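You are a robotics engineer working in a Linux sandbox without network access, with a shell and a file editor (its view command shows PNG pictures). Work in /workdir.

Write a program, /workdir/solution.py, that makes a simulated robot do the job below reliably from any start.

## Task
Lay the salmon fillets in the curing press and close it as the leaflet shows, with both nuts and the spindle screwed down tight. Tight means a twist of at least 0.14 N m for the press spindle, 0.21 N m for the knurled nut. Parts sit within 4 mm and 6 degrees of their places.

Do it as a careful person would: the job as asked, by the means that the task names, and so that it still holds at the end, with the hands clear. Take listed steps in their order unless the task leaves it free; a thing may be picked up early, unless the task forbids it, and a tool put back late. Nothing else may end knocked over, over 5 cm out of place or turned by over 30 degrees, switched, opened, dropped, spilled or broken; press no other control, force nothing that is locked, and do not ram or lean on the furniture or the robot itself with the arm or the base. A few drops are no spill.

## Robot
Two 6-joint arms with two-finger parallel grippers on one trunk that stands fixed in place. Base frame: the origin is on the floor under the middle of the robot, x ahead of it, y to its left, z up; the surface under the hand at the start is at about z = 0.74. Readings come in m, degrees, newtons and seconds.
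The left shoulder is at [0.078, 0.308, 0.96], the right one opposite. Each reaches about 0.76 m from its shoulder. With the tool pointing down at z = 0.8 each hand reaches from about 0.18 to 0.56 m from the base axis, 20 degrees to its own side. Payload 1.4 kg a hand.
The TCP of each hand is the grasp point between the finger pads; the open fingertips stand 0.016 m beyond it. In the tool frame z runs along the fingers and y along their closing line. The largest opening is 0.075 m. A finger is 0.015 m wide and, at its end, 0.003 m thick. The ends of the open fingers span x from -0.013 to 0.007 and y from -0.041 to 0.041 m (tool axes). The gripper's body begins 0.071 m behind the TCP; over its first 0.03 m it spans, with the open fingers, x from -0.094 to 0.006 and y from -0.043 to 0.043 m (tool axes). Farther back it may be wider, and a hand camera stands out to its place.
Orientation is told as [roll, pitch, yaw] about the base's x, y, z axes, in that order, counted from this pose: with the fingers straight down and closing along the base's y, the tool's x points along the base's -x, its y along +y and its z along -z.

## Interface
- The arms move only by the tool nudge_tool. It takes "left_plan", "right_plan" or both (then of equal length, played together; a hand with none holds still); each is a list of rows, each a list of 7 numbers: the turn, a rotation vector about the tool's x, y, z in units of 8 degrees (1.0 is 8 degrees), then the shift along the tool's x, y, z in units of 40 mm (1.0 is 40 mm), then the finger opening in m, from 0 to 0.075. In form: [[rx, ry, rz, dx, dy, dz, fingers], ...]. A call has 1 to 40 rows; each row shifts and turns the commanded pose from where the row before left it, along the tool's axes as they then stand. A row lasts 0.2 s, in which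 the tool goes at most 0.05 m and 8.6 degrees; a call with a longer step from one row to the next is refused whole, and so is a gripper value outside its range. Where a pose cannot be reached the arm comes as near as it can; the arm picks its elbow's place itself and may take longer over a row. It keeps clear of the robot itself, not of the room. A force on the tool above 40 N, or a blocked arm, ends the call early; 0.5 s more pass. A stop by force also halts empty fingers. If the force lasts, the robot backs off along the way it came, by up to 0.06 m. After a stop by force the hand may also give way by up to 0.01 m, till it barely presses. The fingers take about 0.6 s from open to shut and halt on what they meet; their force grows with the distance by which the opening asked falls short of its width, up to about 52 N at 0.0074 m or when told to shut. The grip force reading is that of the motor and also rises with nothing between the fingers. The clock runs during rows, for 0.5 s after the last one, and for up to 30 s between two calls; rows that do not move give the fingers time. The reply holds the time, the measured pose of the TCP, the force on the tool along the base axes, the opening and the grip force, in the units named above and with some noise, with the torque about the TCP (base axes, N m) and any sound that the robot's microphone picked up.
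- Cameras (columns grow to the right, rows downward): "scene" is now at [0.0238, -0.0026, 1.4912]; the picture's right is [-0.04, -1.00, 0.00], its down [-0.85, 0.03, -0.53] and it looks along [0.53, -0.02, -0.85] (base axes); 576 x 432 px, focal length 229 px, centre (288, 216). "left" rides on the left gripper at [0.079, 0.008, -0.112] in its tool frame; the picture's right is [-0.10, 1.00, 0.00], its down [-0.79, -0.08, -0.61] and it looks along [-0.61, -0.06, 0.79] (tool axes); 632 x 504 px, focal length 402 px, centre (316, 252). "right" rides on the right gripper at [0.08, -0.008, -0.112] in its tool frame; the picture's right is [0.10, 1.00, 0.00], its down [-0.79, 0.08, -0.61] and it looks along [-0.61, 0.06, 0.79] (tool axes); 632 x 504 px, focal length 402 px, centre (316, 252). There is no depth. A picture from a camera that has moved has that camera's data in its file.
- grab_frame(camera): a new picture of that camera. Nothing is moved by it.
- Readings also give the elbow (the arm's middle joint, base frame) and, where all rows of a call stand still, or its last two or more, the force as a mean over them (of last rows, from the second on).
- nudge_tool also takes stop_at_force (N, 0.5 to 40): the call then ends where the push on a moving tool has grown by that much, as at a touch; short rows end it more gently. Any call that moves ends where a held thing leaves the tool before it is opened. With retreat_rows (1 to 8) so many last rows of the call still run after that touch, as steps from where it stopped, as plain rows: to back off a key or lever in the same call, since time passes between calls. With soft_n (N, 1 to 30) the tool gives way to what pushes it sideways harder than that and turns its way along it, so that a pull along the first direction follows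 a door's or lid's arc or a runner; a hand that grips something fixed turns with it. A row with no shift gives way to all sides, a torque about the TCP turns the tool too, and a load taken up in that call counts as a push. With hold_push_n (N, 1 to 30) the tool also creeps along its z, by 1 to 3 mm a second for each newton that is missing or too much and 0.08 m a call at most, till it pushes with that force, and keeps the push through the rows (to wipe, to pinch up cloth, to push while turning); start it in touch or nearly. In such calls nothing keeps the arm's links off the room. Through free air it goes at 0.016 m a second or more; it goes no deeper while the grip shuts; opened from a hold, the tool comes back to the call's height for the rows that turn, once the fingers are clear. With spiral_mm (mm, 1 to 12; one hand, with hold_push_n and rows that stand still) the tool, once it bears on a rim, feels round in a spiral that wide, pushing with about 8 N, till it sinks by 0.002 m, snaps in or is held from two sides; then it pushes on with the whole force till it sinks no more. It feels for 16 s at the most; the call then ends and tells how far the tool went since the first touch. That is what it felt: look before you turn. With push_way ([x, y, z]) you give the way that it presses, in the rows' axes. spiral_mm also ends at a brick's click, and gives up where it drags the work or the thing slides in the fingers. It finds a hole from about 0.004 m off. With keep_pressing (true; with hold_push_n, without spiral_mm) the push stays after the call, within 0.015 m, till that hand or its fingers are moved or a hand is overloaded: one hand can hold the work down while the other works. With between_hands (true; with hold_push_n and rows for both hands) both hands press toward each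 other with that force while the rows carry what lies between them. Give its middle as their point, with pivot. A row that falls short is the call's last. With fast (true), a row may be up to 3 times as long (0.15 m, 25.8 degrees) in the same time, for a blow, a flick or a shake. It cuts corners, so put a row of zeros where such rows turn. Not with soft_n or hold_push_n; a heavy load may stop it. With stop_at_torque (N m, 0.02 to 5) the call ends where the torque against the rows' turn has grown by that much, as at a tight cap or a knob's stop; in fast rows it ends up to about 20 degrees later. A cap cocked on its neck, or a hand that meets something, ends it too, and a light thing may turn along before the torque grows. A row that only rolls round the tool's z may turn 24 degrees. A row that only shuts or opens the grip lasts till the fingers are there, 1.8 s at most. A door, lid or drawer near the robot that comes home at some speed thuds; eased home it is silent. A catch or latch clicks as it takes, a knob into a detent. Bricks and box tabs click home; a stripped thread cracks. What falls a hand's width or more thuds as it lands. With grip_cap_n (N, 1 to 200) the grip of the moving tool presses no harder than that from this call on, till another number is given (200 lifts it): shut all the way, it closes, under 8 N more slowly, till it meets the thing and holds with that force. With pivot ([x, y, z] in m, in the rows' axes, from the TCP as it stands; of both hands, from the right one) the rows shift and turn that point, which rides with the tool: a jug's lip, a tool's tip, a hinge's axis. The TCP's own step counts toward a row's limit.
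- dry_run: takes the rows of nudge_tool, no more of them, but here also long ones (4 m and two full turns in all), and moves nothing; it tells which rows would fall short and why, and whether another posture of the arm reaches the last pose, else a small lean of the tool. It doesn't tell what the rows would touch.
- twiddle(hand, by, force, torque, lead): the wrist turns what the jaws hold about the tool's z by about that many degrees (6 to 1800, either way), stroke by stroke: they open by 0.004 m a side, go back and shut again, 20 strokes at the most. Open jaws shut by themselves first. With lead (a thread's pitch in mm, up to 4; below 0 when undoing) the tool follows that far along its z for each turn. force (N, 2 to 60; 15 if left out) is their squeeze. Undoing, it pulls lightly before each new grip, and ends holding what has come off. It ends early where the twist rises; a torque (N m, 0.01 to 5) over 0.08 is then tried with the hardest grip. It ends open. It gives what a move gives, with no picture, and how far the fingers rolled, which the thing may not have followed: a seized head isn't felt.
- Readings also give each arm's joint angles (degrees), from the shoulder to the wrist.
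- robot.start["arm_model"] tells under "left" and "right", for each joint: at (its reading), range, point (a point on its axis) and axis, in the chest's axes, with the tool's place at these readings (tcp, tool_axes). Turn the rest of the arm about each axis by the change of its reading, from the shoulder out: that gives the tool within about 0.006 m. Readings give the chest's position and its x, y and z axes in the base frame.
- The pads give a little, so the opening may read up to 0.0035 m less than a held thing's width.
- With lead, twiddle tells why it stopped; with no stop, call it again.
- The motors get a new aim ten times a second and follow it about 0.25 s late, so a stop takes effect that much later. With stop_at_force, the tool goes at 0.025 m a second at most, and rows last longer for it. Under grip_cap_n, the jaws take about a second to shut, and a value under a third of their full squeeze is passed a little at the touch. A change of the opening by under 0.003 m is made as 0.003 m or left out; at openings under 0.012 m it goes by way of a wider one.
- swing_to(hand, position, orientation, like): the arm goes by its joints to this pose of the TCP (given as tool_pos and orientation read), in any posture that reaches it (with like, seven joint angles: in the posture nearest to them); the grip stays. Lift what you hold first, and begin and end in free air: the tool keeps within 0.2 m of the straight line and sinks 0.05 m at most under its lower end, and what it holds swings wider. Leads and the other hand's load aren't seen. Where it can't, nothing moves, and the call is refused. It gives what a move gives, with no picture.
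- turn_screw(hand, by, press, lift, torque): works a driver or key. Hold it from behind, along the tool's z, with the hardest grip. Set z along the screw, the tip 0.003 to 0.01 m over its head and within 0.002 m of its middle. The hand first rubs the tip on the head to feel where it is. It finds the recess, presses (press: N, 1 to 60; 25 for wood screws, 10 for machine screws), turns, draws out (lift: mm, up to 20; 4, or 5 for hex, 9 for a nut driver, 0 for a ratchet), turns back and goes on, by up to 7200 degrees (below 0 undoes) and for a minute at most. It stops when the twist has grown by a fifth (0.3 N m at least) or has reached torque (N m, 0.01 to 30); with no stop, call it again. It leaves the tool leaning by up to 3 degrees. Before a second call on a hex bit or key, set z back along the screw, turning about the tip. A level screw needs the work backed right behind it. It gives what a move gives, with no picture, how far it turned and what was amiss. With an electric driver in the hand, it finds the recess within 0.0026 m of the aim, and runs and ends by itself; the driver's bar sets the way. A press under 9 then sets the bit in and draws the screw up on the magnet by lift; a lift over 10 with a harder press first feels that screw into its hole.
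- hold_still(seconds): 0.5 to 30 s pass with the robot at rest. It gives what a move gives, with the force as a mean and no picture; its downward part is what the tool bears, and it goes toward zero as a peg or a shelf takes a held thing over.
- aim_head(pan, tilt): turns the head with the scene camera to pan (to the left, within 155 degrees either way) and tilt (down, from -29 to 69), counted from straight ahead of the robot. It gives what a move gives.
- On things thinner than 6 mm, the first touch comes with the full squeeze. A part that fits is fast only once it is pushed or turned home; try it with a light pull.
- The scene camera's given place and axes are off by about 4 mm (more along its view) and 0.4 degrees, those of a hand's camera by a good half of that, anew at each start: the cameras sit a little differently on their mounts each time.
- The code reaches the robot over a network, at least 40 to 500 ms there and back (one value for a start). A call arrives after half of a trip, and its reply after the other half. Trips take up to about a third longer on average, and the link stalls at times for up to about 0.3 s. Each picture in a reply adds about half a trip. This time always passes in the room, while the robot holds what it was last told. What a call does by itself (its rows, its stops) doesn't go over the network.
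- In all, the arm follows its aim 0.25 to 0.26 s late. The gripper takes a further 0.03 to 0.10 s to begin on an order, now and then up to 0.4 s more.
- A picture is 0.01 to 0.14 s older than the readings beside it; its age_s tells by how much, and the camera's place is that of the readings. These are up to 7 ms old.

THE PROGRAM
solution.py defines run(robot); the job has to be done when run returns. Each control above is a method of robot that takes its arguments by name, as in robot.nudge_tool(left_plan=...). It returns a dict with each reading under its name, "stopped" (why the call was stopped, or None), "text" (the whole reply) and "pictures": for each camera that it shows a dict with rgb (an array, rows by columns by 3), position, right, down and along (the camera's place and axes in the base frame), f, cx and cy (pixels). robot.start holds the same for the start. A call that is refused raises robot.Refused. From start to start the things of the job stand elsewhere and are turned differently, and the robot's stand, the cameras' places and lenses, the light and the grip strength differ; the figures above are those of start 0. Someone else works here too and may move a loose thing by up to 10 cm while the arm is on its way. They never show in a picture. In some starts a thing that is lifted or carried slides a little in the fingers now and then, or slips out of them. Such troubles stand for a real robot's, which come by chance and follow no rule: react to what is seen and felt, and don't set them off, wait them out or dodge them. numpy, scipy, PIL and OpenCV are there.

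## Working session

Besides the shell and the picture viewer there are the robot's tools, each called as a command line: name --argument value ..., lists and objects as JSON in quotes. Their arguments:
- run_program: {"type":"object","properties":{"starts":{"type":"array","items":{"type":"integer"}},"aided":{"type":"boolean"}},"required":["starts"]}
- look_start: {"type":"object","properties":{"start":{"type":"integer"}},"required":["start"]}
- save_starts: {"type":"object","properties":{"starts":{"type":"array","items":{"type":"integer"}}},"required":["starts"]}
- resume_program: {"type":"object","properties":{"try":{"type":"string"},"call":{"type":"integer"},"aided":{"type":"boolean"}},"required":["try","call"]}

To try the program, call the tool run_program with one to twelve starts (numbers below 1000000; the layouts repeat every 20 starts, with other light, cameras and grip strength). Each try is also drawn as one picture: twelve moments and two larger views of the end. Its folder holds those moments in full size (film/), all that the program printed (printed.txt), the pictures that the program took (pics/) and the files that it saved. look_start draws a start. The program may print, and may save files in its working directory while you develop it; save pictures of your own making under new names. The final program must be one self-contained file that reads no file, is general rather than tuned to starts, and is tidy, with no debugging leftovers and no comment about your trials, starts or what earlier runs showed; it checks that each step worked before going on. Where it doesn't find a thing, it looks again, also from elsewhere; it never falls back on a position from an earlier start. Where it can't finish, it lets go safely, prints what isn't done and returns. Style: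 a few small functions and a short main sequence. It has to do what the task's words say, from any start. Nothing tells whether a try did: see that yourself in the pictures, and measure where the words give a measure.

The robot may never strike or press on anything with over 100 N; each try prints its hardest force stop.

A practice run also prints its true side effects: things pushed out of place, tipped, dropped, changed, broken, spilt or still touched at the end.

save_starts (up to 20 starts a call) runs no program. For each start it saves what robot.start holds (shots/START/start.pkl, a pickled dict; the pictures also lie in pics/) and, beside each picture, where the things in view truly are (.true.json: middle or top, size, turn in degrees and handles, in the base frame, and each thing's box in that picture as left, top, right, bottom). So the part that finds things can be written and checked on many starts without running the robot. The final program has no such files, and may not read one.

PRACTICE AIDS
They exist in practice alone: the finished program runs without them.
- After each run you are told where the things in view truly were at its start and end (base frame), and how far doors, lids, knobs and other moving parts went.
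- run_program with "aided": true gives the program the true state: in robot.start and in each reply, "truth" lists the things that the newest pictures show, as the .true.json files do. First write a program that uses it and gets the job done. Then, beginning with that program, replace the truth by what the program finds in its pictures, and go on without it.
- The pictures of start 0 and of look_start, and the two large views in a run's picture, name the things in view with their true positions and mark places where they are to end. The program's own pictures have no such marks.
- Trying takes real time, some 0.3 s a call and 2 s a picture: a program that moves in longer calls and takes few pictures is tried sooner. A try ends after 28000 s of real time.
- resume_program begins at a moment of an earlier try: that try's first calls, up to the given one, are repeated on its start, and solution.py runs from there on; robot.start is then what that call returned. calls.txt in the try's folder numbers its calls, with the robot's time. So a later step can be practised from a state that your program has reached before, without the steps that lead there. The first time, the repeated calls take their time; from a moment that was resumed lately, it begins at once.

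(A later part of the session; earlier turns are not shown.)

```bash
cd /workdir && cat src/f_plan.py src/g_cell.py
```

```text
# ---------------------------------------------------------------- clearance and routes

@functools.cache
def hand_spheres(opening):
    """Spheres on the gripper, in the tool's frame: rows of x, y, z, radius and the clearance wanted."""
    points = [*skin_of(slab(100, 86, -90, -71, '', x=-44).size, .013)]
    for sections in (finger(opening, side) for side in ENDS):
        for a, b, c, d in [*sections, *(sections[1:] + sections[:-1]) / 2]:
            count = 2 + int((a - d)[0] / .009)
            points += [*np.linspace(a, d, count), *np.linspace(b, c, count)]
    spheres = np.vstack([np.c_[points, np.zeros(len(points))],
                         np.linspace([-.044, 0, -.115, .03], [-.044, 0, -.166, .03], 4),
                         np.linspace([-.015, 0, -.115, .008], [.07, 0, -.112, .008], 8),
                         [[.08, y, -.112, .017] for y in (-.008, .008)]])
    return np.c_[spheres, .002 + .045 * np.minimum(norm(spheres[:, :3] - [0, 0, .016], axis=1), .2)]


def spine(links):
    """Points along the middle of the forearm, the wrist and the hand."""
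    return np.vstack([apply(links[2], np.linspace([.06, 0, .06], [.22, 0, .06], 6)), apply(links[3], [[0, 0, 0], [0, 0, -.04]]),
                      apply(links[4], [[.03, 0, 0], [.06, 0, 0]]),
                      apply(links[6], [[-.044, 0, -.14], [-.044, 0, -.08], [0, 0, 0], [.05, 0, -.112]])])


class Space:
    """An arm's obstacles: the table, the parts, and the other arm if it stays beside.
    One part may be left out, or taken to lie at another pose."""

    def __init__(self, world, arm, without=None, at=None, beside=False):
        bodies = [(thing.kind, thing.pose) for thing in world.things if thing is not without and thing.carrier is not arm]
        bodies += [] if at is None else [(without.kind, at)]
        self.arm, self.bodies = arm, [(kind, T[:3, 3], inv(T)) for kind, T in bodies]
        self.other = np.vstack([spine(arm.other.links(q)) for q in (arm.other.q, *arm.other.ahead)]) if beside else 9 * UP

    def gaps(self, spheres):
        """The distance to the table and to each near part, as a share of what is wanted. A fillet gives a little."""
        points, radii, wanted = spheres[:, :3], spheres[:, 3], spheres[:, 4]
        low, high = points.min(0), points.max(0)
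        gaps = [((points[:, 2] - TABLE - radii) / wanted).min()]
        for kind, centre, back in self.bodies:
            if norm(centre - np.clip(centre, low, high)) < kind.radius + .06:
                local = apply(back, points)
                k = (abs(local - kind.box[0]) - kind.box[1]).max(1) < radii + 3 * wanted
                if k.any():
                    gaps.append(((kind.distance(local[k]) + .002 * (kind is FILLET) - radii[k]) / wanted[k]).min())
        return np.array(gaps)

    def clearances(self, q, opening, load=None):
        """The same for the whole arm and its load. The fingertips may all but brush the ground."""
        links = shift(z=.002) @ self.arm.stance() @ self.arm.links(q + self.arm.slack(q))
        hand, middle = hand_spheres(round(opening, 3)), spine(links)
        spheres = [np.c_[apply(links[6], hand[:, :3]), hand[:, 3:]], np.c_[middle[:10], np.tile([.036, .01], (10, 1))]]
        if load:
            skin = apply(load.place, load.kind.skin)
            spheres.append(np.c_[apply(links[6], skin), 0 * skin[:, 0], .004 + .04 * norm(skin, axis=1)])
        apart = norm(middle[:, None] - self.other, axis=-1).min()
        return np.r_[self.gaps(np.vstack(spheres)), (apart - .13) / .015]

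    def room(self, path, opening, load):
        return min((self.clearances(q, opening, load).min() for q in path), default=9)

    def crowding(self, q, opening):
        gaps = self.clearances(q, opening)
        return (np.maximum(0, 2.5 - gaps) ** 3).sum() / 4 if gaps.min() > .4 else np.inf

    def open_above(self, T, opening, load):
        path = climb(self.arm, T, max(TABLE + .22, T[2, 3] + .04))
        return path is not None and self.room(path, opening, load) > .45


def strain(q):
    """The cost of a posture near the arm's limits."""
    if q is None:
        return np.inf
    return (max(0, 50 - q[2]) / 25) ** 2 + (q[5] / 120) ** 2 * .3 + (q[5] / 120) ** 8 + ((q[4] - 90) / 80) ** 4 + (q[3] / 90) ** 8


def climb(arm, T, z):
    """Joint angles on the way from T up to the height z. Where the reach ends, the hand tips outward, then draws back."""
    path, give = [], 0
    outward = shift(*T[:3, 3]) @ spin('z', heading(T[:3, 3] - arm.shoulder))
    for rise in np.linspace(0, z - T[2, 3], 2 + int((z - T[2, 3]) / .02))[1:] if z > T[2, 3] else []:
        while True:
            q = arm.joints(outward @ shift(-.005 * max(0, give - 12), 0, rise) @ spin('y', -1.5 * min(give, 12)) @ inv(outward) @ T)
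            if q is not None and q[2] > 19 + min(8, 70 * rise):
                break
            if (give := give + 1) > 50:
                return None
        path.append(q)
    return path


def above(arm, T, height):
    """The pose that the arm comes to when it climbs from T."""
    path = climb(arm, T, T[2, 3] + height)
    if path is None:
        raise Trouble(f'the {arm.name} arm cannot reach that far')
    return arm.true_pose(path[-1])


def route(world, arm, goal, opening):
    """The lowest clear way to a pose: the legs up, across and down, each as joint angles and a step."""
    space, end, best = Space(world, arm, beside=True), arm.joints(goal), (-np.inf, None)
    if end is None:
        raise Trouble(f'the {arm.name} arm cannot reach that far')
    openings = arm.width, max(arm.width, opening), max(arm.width * bool(arm.load), opening)
    for z in TABLE + np.array([0, .09, .13, .17, .21, .25, .29, .33]):
        up, down = climb(arm, arm.tool, z), climb(arm, goal, z)
        if up is not None and down is not None:
            a, b = [arm.q, *up][-1], [end, *down][-1]
            legs = up, list(np.linspace(a, b, 3 + int(abs(b - a).max() / 2.5))), [end, *down][-2::-1]
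            rooms = [space.room(leg, width, arm.load) for leg, width in zip(legs, openings)]
            worth = min(rooms[1], 2.5 * rooms[2], 2.5) + min(3 * rooms[0], 1)
            clear = rooms[1] > min(1, space.room([a], openings[1], arm.load) - .1) and rooms[2] > .4
            if clear and worth > best[0] + .05:
                best = worth, [(leg, top * np.clip(room / 2, .4, 1)) for leg, room, top in zip(legs, rooms, (.025, .04, .025))]
            if worth == 3.5:
                break
    if best[1] is None:
        raise Trouble(f'the {arm.name} arm has no clear way')
    return best[1] if best[1][2][0] else best[1][:2]


# ---------------------------------------------------------------- grips

def sites(width, low, high, spots=((0, 0),), turns=(0,), cost=0):
    """Where a part is gripped (mm): at spots, across a width, with the fingertips down to low and the pads
    touching up to high. At turn 0 the fingers close along the part's y."""
    return [(cost + (x / 60) ** 2 * (len(spots) > 1), shift(x / 1000, y / 1000, (low + high) / 2000) @ spin('z', turn),
             width / 1000, (high - low) / 1000) for x, y in spots for turn in turns]


HOVER = .035
PAD = np.array([(x, 0, z) for z in range(-4, 17, 2) for x in np.linspace(np.interp(-z, -FINGER_Z, FINGER_BACK), 6.8, 5)]) / 1000
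TILTS = (-30, -15, 0, 10, 20, 30, 38, 45, 50, 54, 58)
SITES = {
    DISH: sites(2.5, 12, 36, [(x, 57.75) for x in (-30, 0, 30)], (0, 180)) + sites(2.5, 12, 36, [(90.75, 0)], (90, 270), 1),
    RACK: sites(3, 32, 58, [(84.2, 0)], (90, 270)) + sites(32, 32, 58, [(84.2, 0)], (0, 180), 1),
    SACHET: [site for low in (3, 6, 8) for site in sites(22, low, 16, [(x, 0) for x in (-12, 0, 12)], cost=(low / 6) ** 2)],
    FILLET: [site for x in (0, -8, 8, -16, 16) for low in (4, 8, 12) for site in sites(48, low, 24, [(x, 0)], cost=(x / 7) ** 2 + low / 8)],
    LEMON: sites(42, 2, 10), CUCUMBER: sites(41, 2, 10), CAP: sites(37, 2, 14),
    PLATE: sites(27.5, 10, 26, turns=range(0, 180, 15)),
    BEAM: sites(38, 2, 20, [(x, 0) for x in (-95, -75, -50, -25, 0, 25, 50, 75, 95)]),
    COLLAR: sites(28, 1.5, 9), NUT: sites(30, 4, 16), SPINDLE: sites(47, 60, 75, turns=(0, 15, 30, 45))}
LYING_SITES = sites(47, 14, 34, [(5, 0)], (0, 180))

# Site and tool count from the thing, final is the tool's pose counted from the seat.
Grip = collections.namedtuple('Grip', 'cost arm site tool width final opening', defaults=(None, None))


@functools.cache
def grip_at(depth, tilt, swing):
    """The tool's pose in a site's frame, tilted about the closing line, which is level but may be swung."""
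    R = spin('z', swing) @ spin('y', -tilt) @ DOWNWARD
    pad = apply(R, PAD)
    middle = pad[pad[:, 2] < pad[:, 2].min() + depth].mean(0)
    return shift(-middle[0], -middle[1], -depth / 2 - pad[:, 2].min()) @ R


def grips(arms, kind, pose, rough=False):
    """Ways to hold a thing that lies at this pose, cheapest first. Rough ones may be swung."""
    base, places = np.eye(4), SITES[kind]
    if lean(pose) > 45:
        base, places = inv(pose) @ shift(*apply(pose, [0, 0, .0625])[:2], TABLE) @ spin('z', heading(pose[:3, 2])), LYING_SITES
    swings = (0, -15, 15, -30, 30, -42, 42) if rough and kind in (FILLET, SACHET, SPINDLE) else (0,)
    return sorted((Grip(cost + (tilt / 45) ** 2 + (tilt < 0) + (swing / 15) ** 2, arm, base @ site,
                        base @ site @ grip_at(depth, tilt, swing), width + .0004 * abs(swing))
                   for cost, site, width, depth in places for tilt in TILTS for swing in swings for arm in arms),
                  key=lambda grip: grip.cost)


def best_pose(space, poses, openings, spares, limit=30):
    """The cheapest of these tool poses that has room, and reach for some spare moves: cost, index, opening."""
    arm, best = space.arm, (limit, None, None)
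    for cost, i, q in sorted((strain(q), i, q) for i, q in enumerate(map(arm.joints, poses))):
        if cost >= best[0]:
            break
        if all(arm.joints(spare @ poses[i]) is not None for spare in spares):
            best = min([best] + [(cost + space.crowding(q, opening), i, opening) for opening in openings], key=lambda b: b[0])
    return best


def placings(world, arms, thing, pose, task):
    """The grips of a thing that lies at this pose which can bring it to its seat, cheapest and untried first."""
    goal, spaces, found = task.goal(), {arm: Space(world, arm, thing) for arm in arms}, []
    turns = [spin('z', turn) for turn in range(0, 360, 180 if thing.kind.period == 180 else 15)]
    swings = [goal @ spin('z', turn) @ inv(goal) @ shift(.003, 0, 0) for turn in (-30, -60) if thing.kind is NUT]
    spares = [shift(.006, 0, task.hover), *swings]
    spares += [shift(.004, 0, task.hover) @ goal @ spin('y', 4 * end) @ inv(goal) for end in ENDS if thing.kind is BEAM]
    for grip in grips(arms, thing.kind, pose):
        space, load = spaces[grip.arm], Thing(thing.kind, inv(grip.tool))
        cost, i, _ = best_pose(space, [goal @ turn @ grip.tool for turn in turns], [grip.width + .005], spares)
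        if i is not None and space.open_above(shift(z=task.hover) @ goal @ turns[i] @ grip.tool, grip.width, load):
            final = turns[i] @ grip.tool
            cost += sum(space.crowding(grip.arm.joints(move @ goal @ final), grip.width) for move in swings)
            cost += 2 * sum(arm is grip.arm and np.allclose(tried, final, atol=.01) for arm, tried in task.tried)
            found.append(grip._replace(cost=grip.cost + cost, final=final))
    return sorted(found, key=lambda grip: grip.cost)


def choose(world, thing, pose, options, limit=30):
    """The best of these grips that can take the thing where it lies, if any."""
    spaces, best = {arm: Space(world, arm, thing, pose) for arm in {grip.arm for grip in options}}, None
    turns = [spin('z', turn) for turn in range(0, 360, 360 if lean(pose) > 45 else thing.kind.period or 15)]
    spare = shift(.002, 0, .045 if thing.kind is SPINDLE and lean(pose) < 45 else .02)
    for grip in itertools.takewhile(lambda grip: grip.cost < limit, options):
        space, openings = spaces[grip.arm], [min(grip.width + gap, OPEN) for gap in (.0045, .007, .013, .022)]
        cost, i, opening = best_pose(space, [pose @ turn @ grip.tool for turn in turns], openings, [spare], limit - grip.cost)
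        if i is not None and space.open_above(pose @ turns[i] @ grip.tool, opening, None):
            limit = grip.cost + cost
            best = grip._replace(cost=limit, site=turns[i] @ grip.site, tool=turns[i] @ grip.tool, opening=opening)
    return best


# ---------------------------------------------------------------- handier places

def awkward(arm, kind, T):
    """The cost of a place on the table: things lie best at a handy distance, pointing at the shoulder."""
    way = T[:3, 3] - arm.shoulder
    turn = wrap(heading(T[:3, 2 if lean(T) > 45 else 0]) - heading(way), 360 if kind is SPINDLE else kind.period or 1)
    return ((norm(way[:2]) - .38) / .08) ** 2 + (turn / 35) ** 2


def elbow_room(world, space, kind, T):
    """The least distance of a thing at T from the table's edge and from other things."""
    skin = apply(T, kind.skin)
    inside = min(cv2.pointPolygonTest(world.rim, p[:2], True) for p in apply(T, skin_of(kind.body, 1)))
    return min(inside, .02 * space.gaps(np.c_[skin, np.tile([0, .02], (len(skin), 1))])[1:].min(initial=3))


def free_spot(world, arm, task):
    """The place on the table for the arm's load from which it is best taken to its seat."""
    thing, space, found = arm.load, Space(world, arm), []
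    kind = thing.kind
    rest = min((kind.rests[0] @ spin('z', side - heading(thing.place[1])) for side in (90, 270)),
               key=lambda T: (T @ inv(thing.place))[2, 2])
    options = placings(world, (arm, arm.other), thing, shift(z=TABLE) @ rest, task)
    takers = {grip.arm: grip.cost for grip in options[::-1]} or {arm: 0}
    spots = [shift(*arm.shoulder[:2], TABLE) @ spin('z', azimuth) @ shift(radius) @ spin('z', turn) @ rest
             for radius in np.arange(.3, .66, .035) for azimuth in range(-63, 64, 7) for turn in range(0, 360, 20)]
    places = collections.Counter()
    for T in sorted(spots, key=lambda T: min(cost + awkward(taker, kind, T) for taker, cost in takers.items())):
        tool, place = T @ inv(thing.place), (*T[:2, 3] // .03, heading(T[:3, 0]) // 30 * bool(kind.period))
        q = arm.joints(shift(z=.004) @ tool)
        if places[place] < 3 and strain(q) < 3 and (room := elbow_room(world, space, kind, T)) > .008:
            cost = strain(q) + max(0, 3 - room / .012) ** 2 + space.crowding(q, arm.width + .012)
            if cost < np.inf and space.open_above(shift(z=.02) @ tool, arm.width, thing):
                grip = choose(world, thing, T, options)
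                found.append((cost + (grip.cost if grip else 40 + awkward(arm, kind, T)), T))
                places[place] += 1
        if len(found) > (25 if any(cost < 30 for cost, _ in found) else 120):
            break
    if not found:
        raise Trouble(f'there is no place to set the {kind.name} down')
    return min(found, key=lambda item: item[0])[1]


def touches(arm, point, rolls):
    """Tool poses that set the closed fingertips' lowest edge on a point."""
    for tilt, roll, aside in itertools.product((25, 35, 45, 52, 57, 61, 65), rolls, (0, -25, 25, -50, 50)):
        T = hand_pose((0, 0, 0), heading(point - arm.shoulder) + aside, tilt, roll)
        tips = apply(T, [finger(0, side)[0] for side in ENDS]).reshape(-1, 3)
        yield shift(*point - tips[tips[:, 2] < tips[:, 2].min() + .0005].mean(0)) @ T


def pulls(arm, thing):
    """Ways to draw a thing with the fingertips: a cost, the point where they catch it and the legs of their path.
    The beam is hooked by a hole, other things behind their far edge or as near to that as the arm gets."""
    def leg(degrees, length):
        return spin('z', degrees)[:3, 0] * length
    if thing.kind is BEAM:
        ways = [leg(degrees, length) for degrees in range(0, 360, 30) for length in (.05, .1, .15)]
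        for end, first, second in itertools.product(ENDS, ways, ways):
            if first @ second > 0:
                yield 10 * (norm(first) + norm(second)), apply(thing.pose, [end * STUD_X / 1000, 0, .02]), (first, second)
        return
    skin = apply(thing.pose, np.vstack([skin_of(size, .003) for size in thing.kind.solids]))
    middle = skin.mean(0)
    for aside, short, length in itertools.product(range(-100, 101, 25), np.arange(0, .045, .007), (.03, .05, .08, .12)):
        way = leg(heading(arm.shoulder - middle) + aside, 1)
        strip = skin[abs(np.cross(skin - middle, way)[:, 2]) < .005]
        point = middle + way * (((strip - middle) @ way).min() - .008 + short)
        yield 200 * short + (aside / 30) ** 2 + 30 * max(0, length - .08), np.r_[point[:2], strip[:, 2].max()], (way * length,)


def trail(thing, point, legs):
    """The poses that the thing takes as it is drawn; the beam follows its hook like a trailer."""
    T, poses = thing.pose, []
    for step in (leg / count for leg in legs for count in [round(norm(leg) / .01)] for _ in range(count)):
        tail = (T[:3, 3] - point) * [1, 1, 0]
        turn = np.degrees(np.cross(step, tail)[2] / norm(tail) / .19) if thing.kind is BEAM else 0
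        T, point = shift(*point + step) @ spin('z', turn) @ shift(*-point) @ T, point + step
        poses.append(T)
    return poses


def clear_pulls(world, arms, thing):
    """The pulls that have room, handiest first: the arm, the tool's pose at the catch, the legs, the thing's last pose."""
    spaces, starts = {arm: Space(world, arm, thing) for arm in arms}, {}
    options = [(cost + awkward(arm, thing.kind, poses[-1]), arm, point, legs, poses) for arm in arms
               for cost, point, legs in pulls(arm, thing) if norm((point - arm.shoulder)[:2]) < .77
               for poses in [trail(thing, point, legs)]]
    least = min(.005, elbow_room(world, spaces[arms[0]], thing.kind, thing.pose) - .001)
    for _, arm, point, legs, poses in sorted(options, key=lambda option: option[0]):
        space = spaces[arm]

        def cost(T):
            q = arm.joints(T)
            return np.inf if q is None or arm.joints(shift(z=.012) @ T) is None else strain(q) + space.crowding(q, 0)
        if (key := (arm, *point)) not in starts:
            found = [(cost(T), T) for T in touches(arm, point, (0, -45, 45) + (-90, 90) * (thing.kind is not BEAM))]
            starts[key] = [T for c, T in sorted(found, key=lambda item: item[0]) if c < np.inf and space.open_above(T, 0, None)]
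        if starts[key] and all(elbow_room(world, space, thing.kind, T) > least for T in poses[::-1]):
            for T in starts[key][:12]:
                if all(cost(shift(*move) @ T) < np.inf for move in np.cumsum(np.repeat(legs, 3, 0) / 3, 0)):
                    yield arm, T, legs, poses[-1]
                    break


def choose_pull(world, arms, thing):
    """The handiest pull after which the thing can be gripped, or else has the freest way to the robot."""
    found = []
    for pull in itertools.islice(clear_pulls(world, arms, thing), 40):
        arm, _, _, end = pull
        if len(found) < 12 and choose(world, thing, end, grips(arms, thing.kind, end, True), 12):
            return pull
        way = spin('z', heading(arm.shoulder - end[:3, 3]))[:3, 0]
        room = min(elbow_room(world, Space(world, arm, thing), thing.kind, shift(*way * far) @ end) for far in (.02, .04, .06))
        found.append((min(room, .008), pull))
    if not found:
        raise Trouble(f'the {thing.kind.name} is out of reach')
    return max(found, key=lambda item: item[0])[1]


# ---------------------------------------------------------------- looking

STOCK = (BASE, LEAFLET, DISH, BOARD, PLATE, RACK, BEAM, BLOCK, FILLET, FILLET, LEMON, LEMON, CUCUMBER, CUCUMBER,
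         COLLAR, COLLAR, NUT, NUT, SPINDLE, SACHET, CAP)


def viewpoint(arm, target, distance, tilt, roll=0., above=18., aside=0.):
    """The pose from which the hand camera sees the target so many degrees above its picture's middle."""
    angle = np.radians(38 - above)
    seen = arm.mount[:3, 3] + distance * np.array([-np.sin(angle), 0, np.cos(angle)])
    for more in range(0, 40, 3):
        T = hand_pose((0, 0, 0), heading(np.subtract(target, arm.shoulder)) + aside, tilt + more, roll)
        T = shift(*np.subtract(target, apply(T, seen))) @ T
        if strain(arm.joints(T)) < 1.5:
            break
    return T


def doubt_after(world, arm, q, thing):
    """How unsure (mm) the thing's pose would still be after a picture taken at these joint angles.
    Over the table's level that pose counts from the base."""
    eye, base = copy.copy(arm), world.of(BASE)[0]
    eye.q, eye.width = q, OPEN
    sight = Sight(arm.sample, eye)
    eye.mask_hand(sight)
    arm.other.mask_hand(sight)
    info, known = sight.promise(thing, world.things), world.belief.cov[np.ix_(thing.at, thing.at)]
    if thing.pose[2, 3] > TABLE + .02:
        A, H = adjoint(inv(thing.pose) @ base.pose), world.coupling(base, thing)
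        unsure = A @ inv(sight.promise(base, world.things) + np.diag(spread(1.2, .4) ** -2)) @ A.T
        info, known = solve(np.eye(6) + info @ unsure, info), H @ world.belief.cov @ H.T
    cov = inv(info + inv(known + np.diag(spread(.7, .7) ** 2)))
    return 1000 * np.sqrt(np.diag(cov) @ np.repeat([1, thing.kind.radius ** 2 / 3], 3))


def way_to_view(world, arm, thing):
    """The route to the clear pose from which the arm's camera tells most about the thing, if there is one."""
    space, target, views = Space(world, arm, beside=True), apply(thing.pose, thing.kind.box[0]), []
    for distance, tilt, roll, aside in itertools.product((.2, .26, .33, .4), (0, 25, 45), (0, -60, 60), (0, -35, 35)):
        T = viewpoint(arm, target, distance + thing.kind.radius / 2, tilt, roll, 13, aside)
        if (q := arm.joints(T)) is not None and q[2] < 145 and (cost := space.crowding(q, OPEN)) < .7:
            views.append((cost + strain(q) / 4 + abs(q - arm.q).max() / 300 + doubt_after(world, arm, q, thing), T))
    for _, T in sorted(views, key=lambda view: view[0])[:15]:
        with contextlib.suppress(Trouble):
            return route(world, arm, T, OPEN)


class Cell:
    """The robot and what it knows."""

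    def __init__(self, robot):
        self.robot, self.world = robot, World()
        self.head = Head(self.world.belief)
        self.arms = [Arm(robot, name, self.world.belief) for name in ('left', 'right')]
        self.arms[0].other, self.arms[1].other = self.arms[::-1]
        self.stock = [self.world.add(kind) for kind in STOCK]
        self.base, self.out, self.last = self.stock[0], self.arms[0], None

    def park(self, arm):
        if norm(arm.tool[:3, 3] - arm.home[:3, 3]) > .05:
            arm.travel(route(self.world, arm, arm.home, arm.opening), arm.opening)

    def go(self, arm, goal, opening=OPEN):
        """Brings one arm to a pose, with the other out of its way. A hand with a load stays shut."""
        opening = arm.opening if arm.load else opening
        self.park(arm.other)
        self.out = arm
        arm.travel(route(self.world, arm, goal, opening), opening)

    def watch(self, arm, thing):
        """Brings an empty hand to where it sees the thing well, if there is such a place."""
        if way := way_to_view(self.world, arm, thing):
            arm.travel(way, OPEN)

    def search(self, view):
        for thing in self.stock:
            if thing not in self.world.things:
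                self.world.find(view, thing)
        for spindle, block in itertools.product(self.world.of(SPINDLE), self.world.of(BLOCK)):
            stands = lean(spindle.pose) < 20 and spindle.pose[2, 3] < TABLE + .01
            if stands and norm((spindle.pose - block.pose)[:2, 3]) > .012:
                self.world.lay(block, shift(*spindle.pose[:2, 3], TABLE), 3, 15)

    def overview(self):
        for arm in sorted(self.arms, key=lambda arm: arm is self.out):
            self.park(arm)
        return View(self.robot.grab_frame(camera='scene')['pictures']['scene'], self.head)

    def locate(self, kind, near):
        """The loose thing of that kind that is nearest to a place. If none is known, it is looked for from all sides."""
        def views():
            yield self.overview()
            for target, arm in itertools.product(((.5, .05), (.42, .35), (.36, .05), (.68, .3), (.68, 0)), self.arms):
                self.go(arm, viewpoint(arm, (target[0], target[1] * arm.side, TABLE), .4, 10))
                self.look(arm)
                yield self.last
        pictures = views()
        while not (things := [thing for thing in self.world.of(kind) if not thing.carrier]):
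            if (view := next(pictures, None)) is None:
                raise Trouble(f'the {kind.name} was not found')
            self.search(view)
        return min(things, key=lambda thing: norm(thing.pose[:3, 3] - near))

    def look(self, arm, sought=None):
        """Takes a picture with the hand and brings the belief up to date; a loose part that has left its place
        is sought round it. Gives how well each thing fits."""
        view = self.last = arm.view()
        shares = self.world.review(view)
        for thing, share in shares.items():
            if not thing.carrier and thing.kind in SITES and share < (.55 if thing is sought else .3):
                plain = thing is sought or len(view.outline(thing, self.world.things)[0]) > 50
                if plain and self.world.find(view, thing, thing.pose[:3, 3]):
                    shares[thing] = 1
        return shares

    def survey(self):
        """Finds all parts from above, then learns each arm's errors from views of the press."""
        for arm in self.arms:
            for turn in (0, -25, 25):
                arm.follow([arm.joints(hand_pose((.55, .3 * arm.side, 1.1), turn, 60))], .04)
                if arm.find_mount(View(self.robot.grab_frame(camera=arm.name)['pictures'][arm.name], arm)) > .7:
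                    break
            arm.follow([arm.joints(arm.home)], .04)
        self.robot.aim_head(pan=0, tilt=54)
        view = self.overview()
        self.world.find_table(view)
        self.search(view)
        middle = apply(self.locate(BASE, np.zeros(3)).pose, [0, 0, .03])
        for arm in self.arms:
            self.go(arm, viewpoint(arm, middle, .4, 15))
            doubt = self.world.belief.cov.copy()
            self.world.measure(arm.view(), self.base, .3)
            self.world.belief.cov = doubt
            self.look(arm)
            for target in ((middle, .36, 22, 60), (middle, .36, 22, -60), ((.44, .32 * arm.side, .75), .4, 6, 0, 14),
                           ((.68, .25 * arm.side, .75), .44, 20)):
                self.go(arm, viewpoint(arm, *target))
                self.look(arm)
                self.search(self.last)
```

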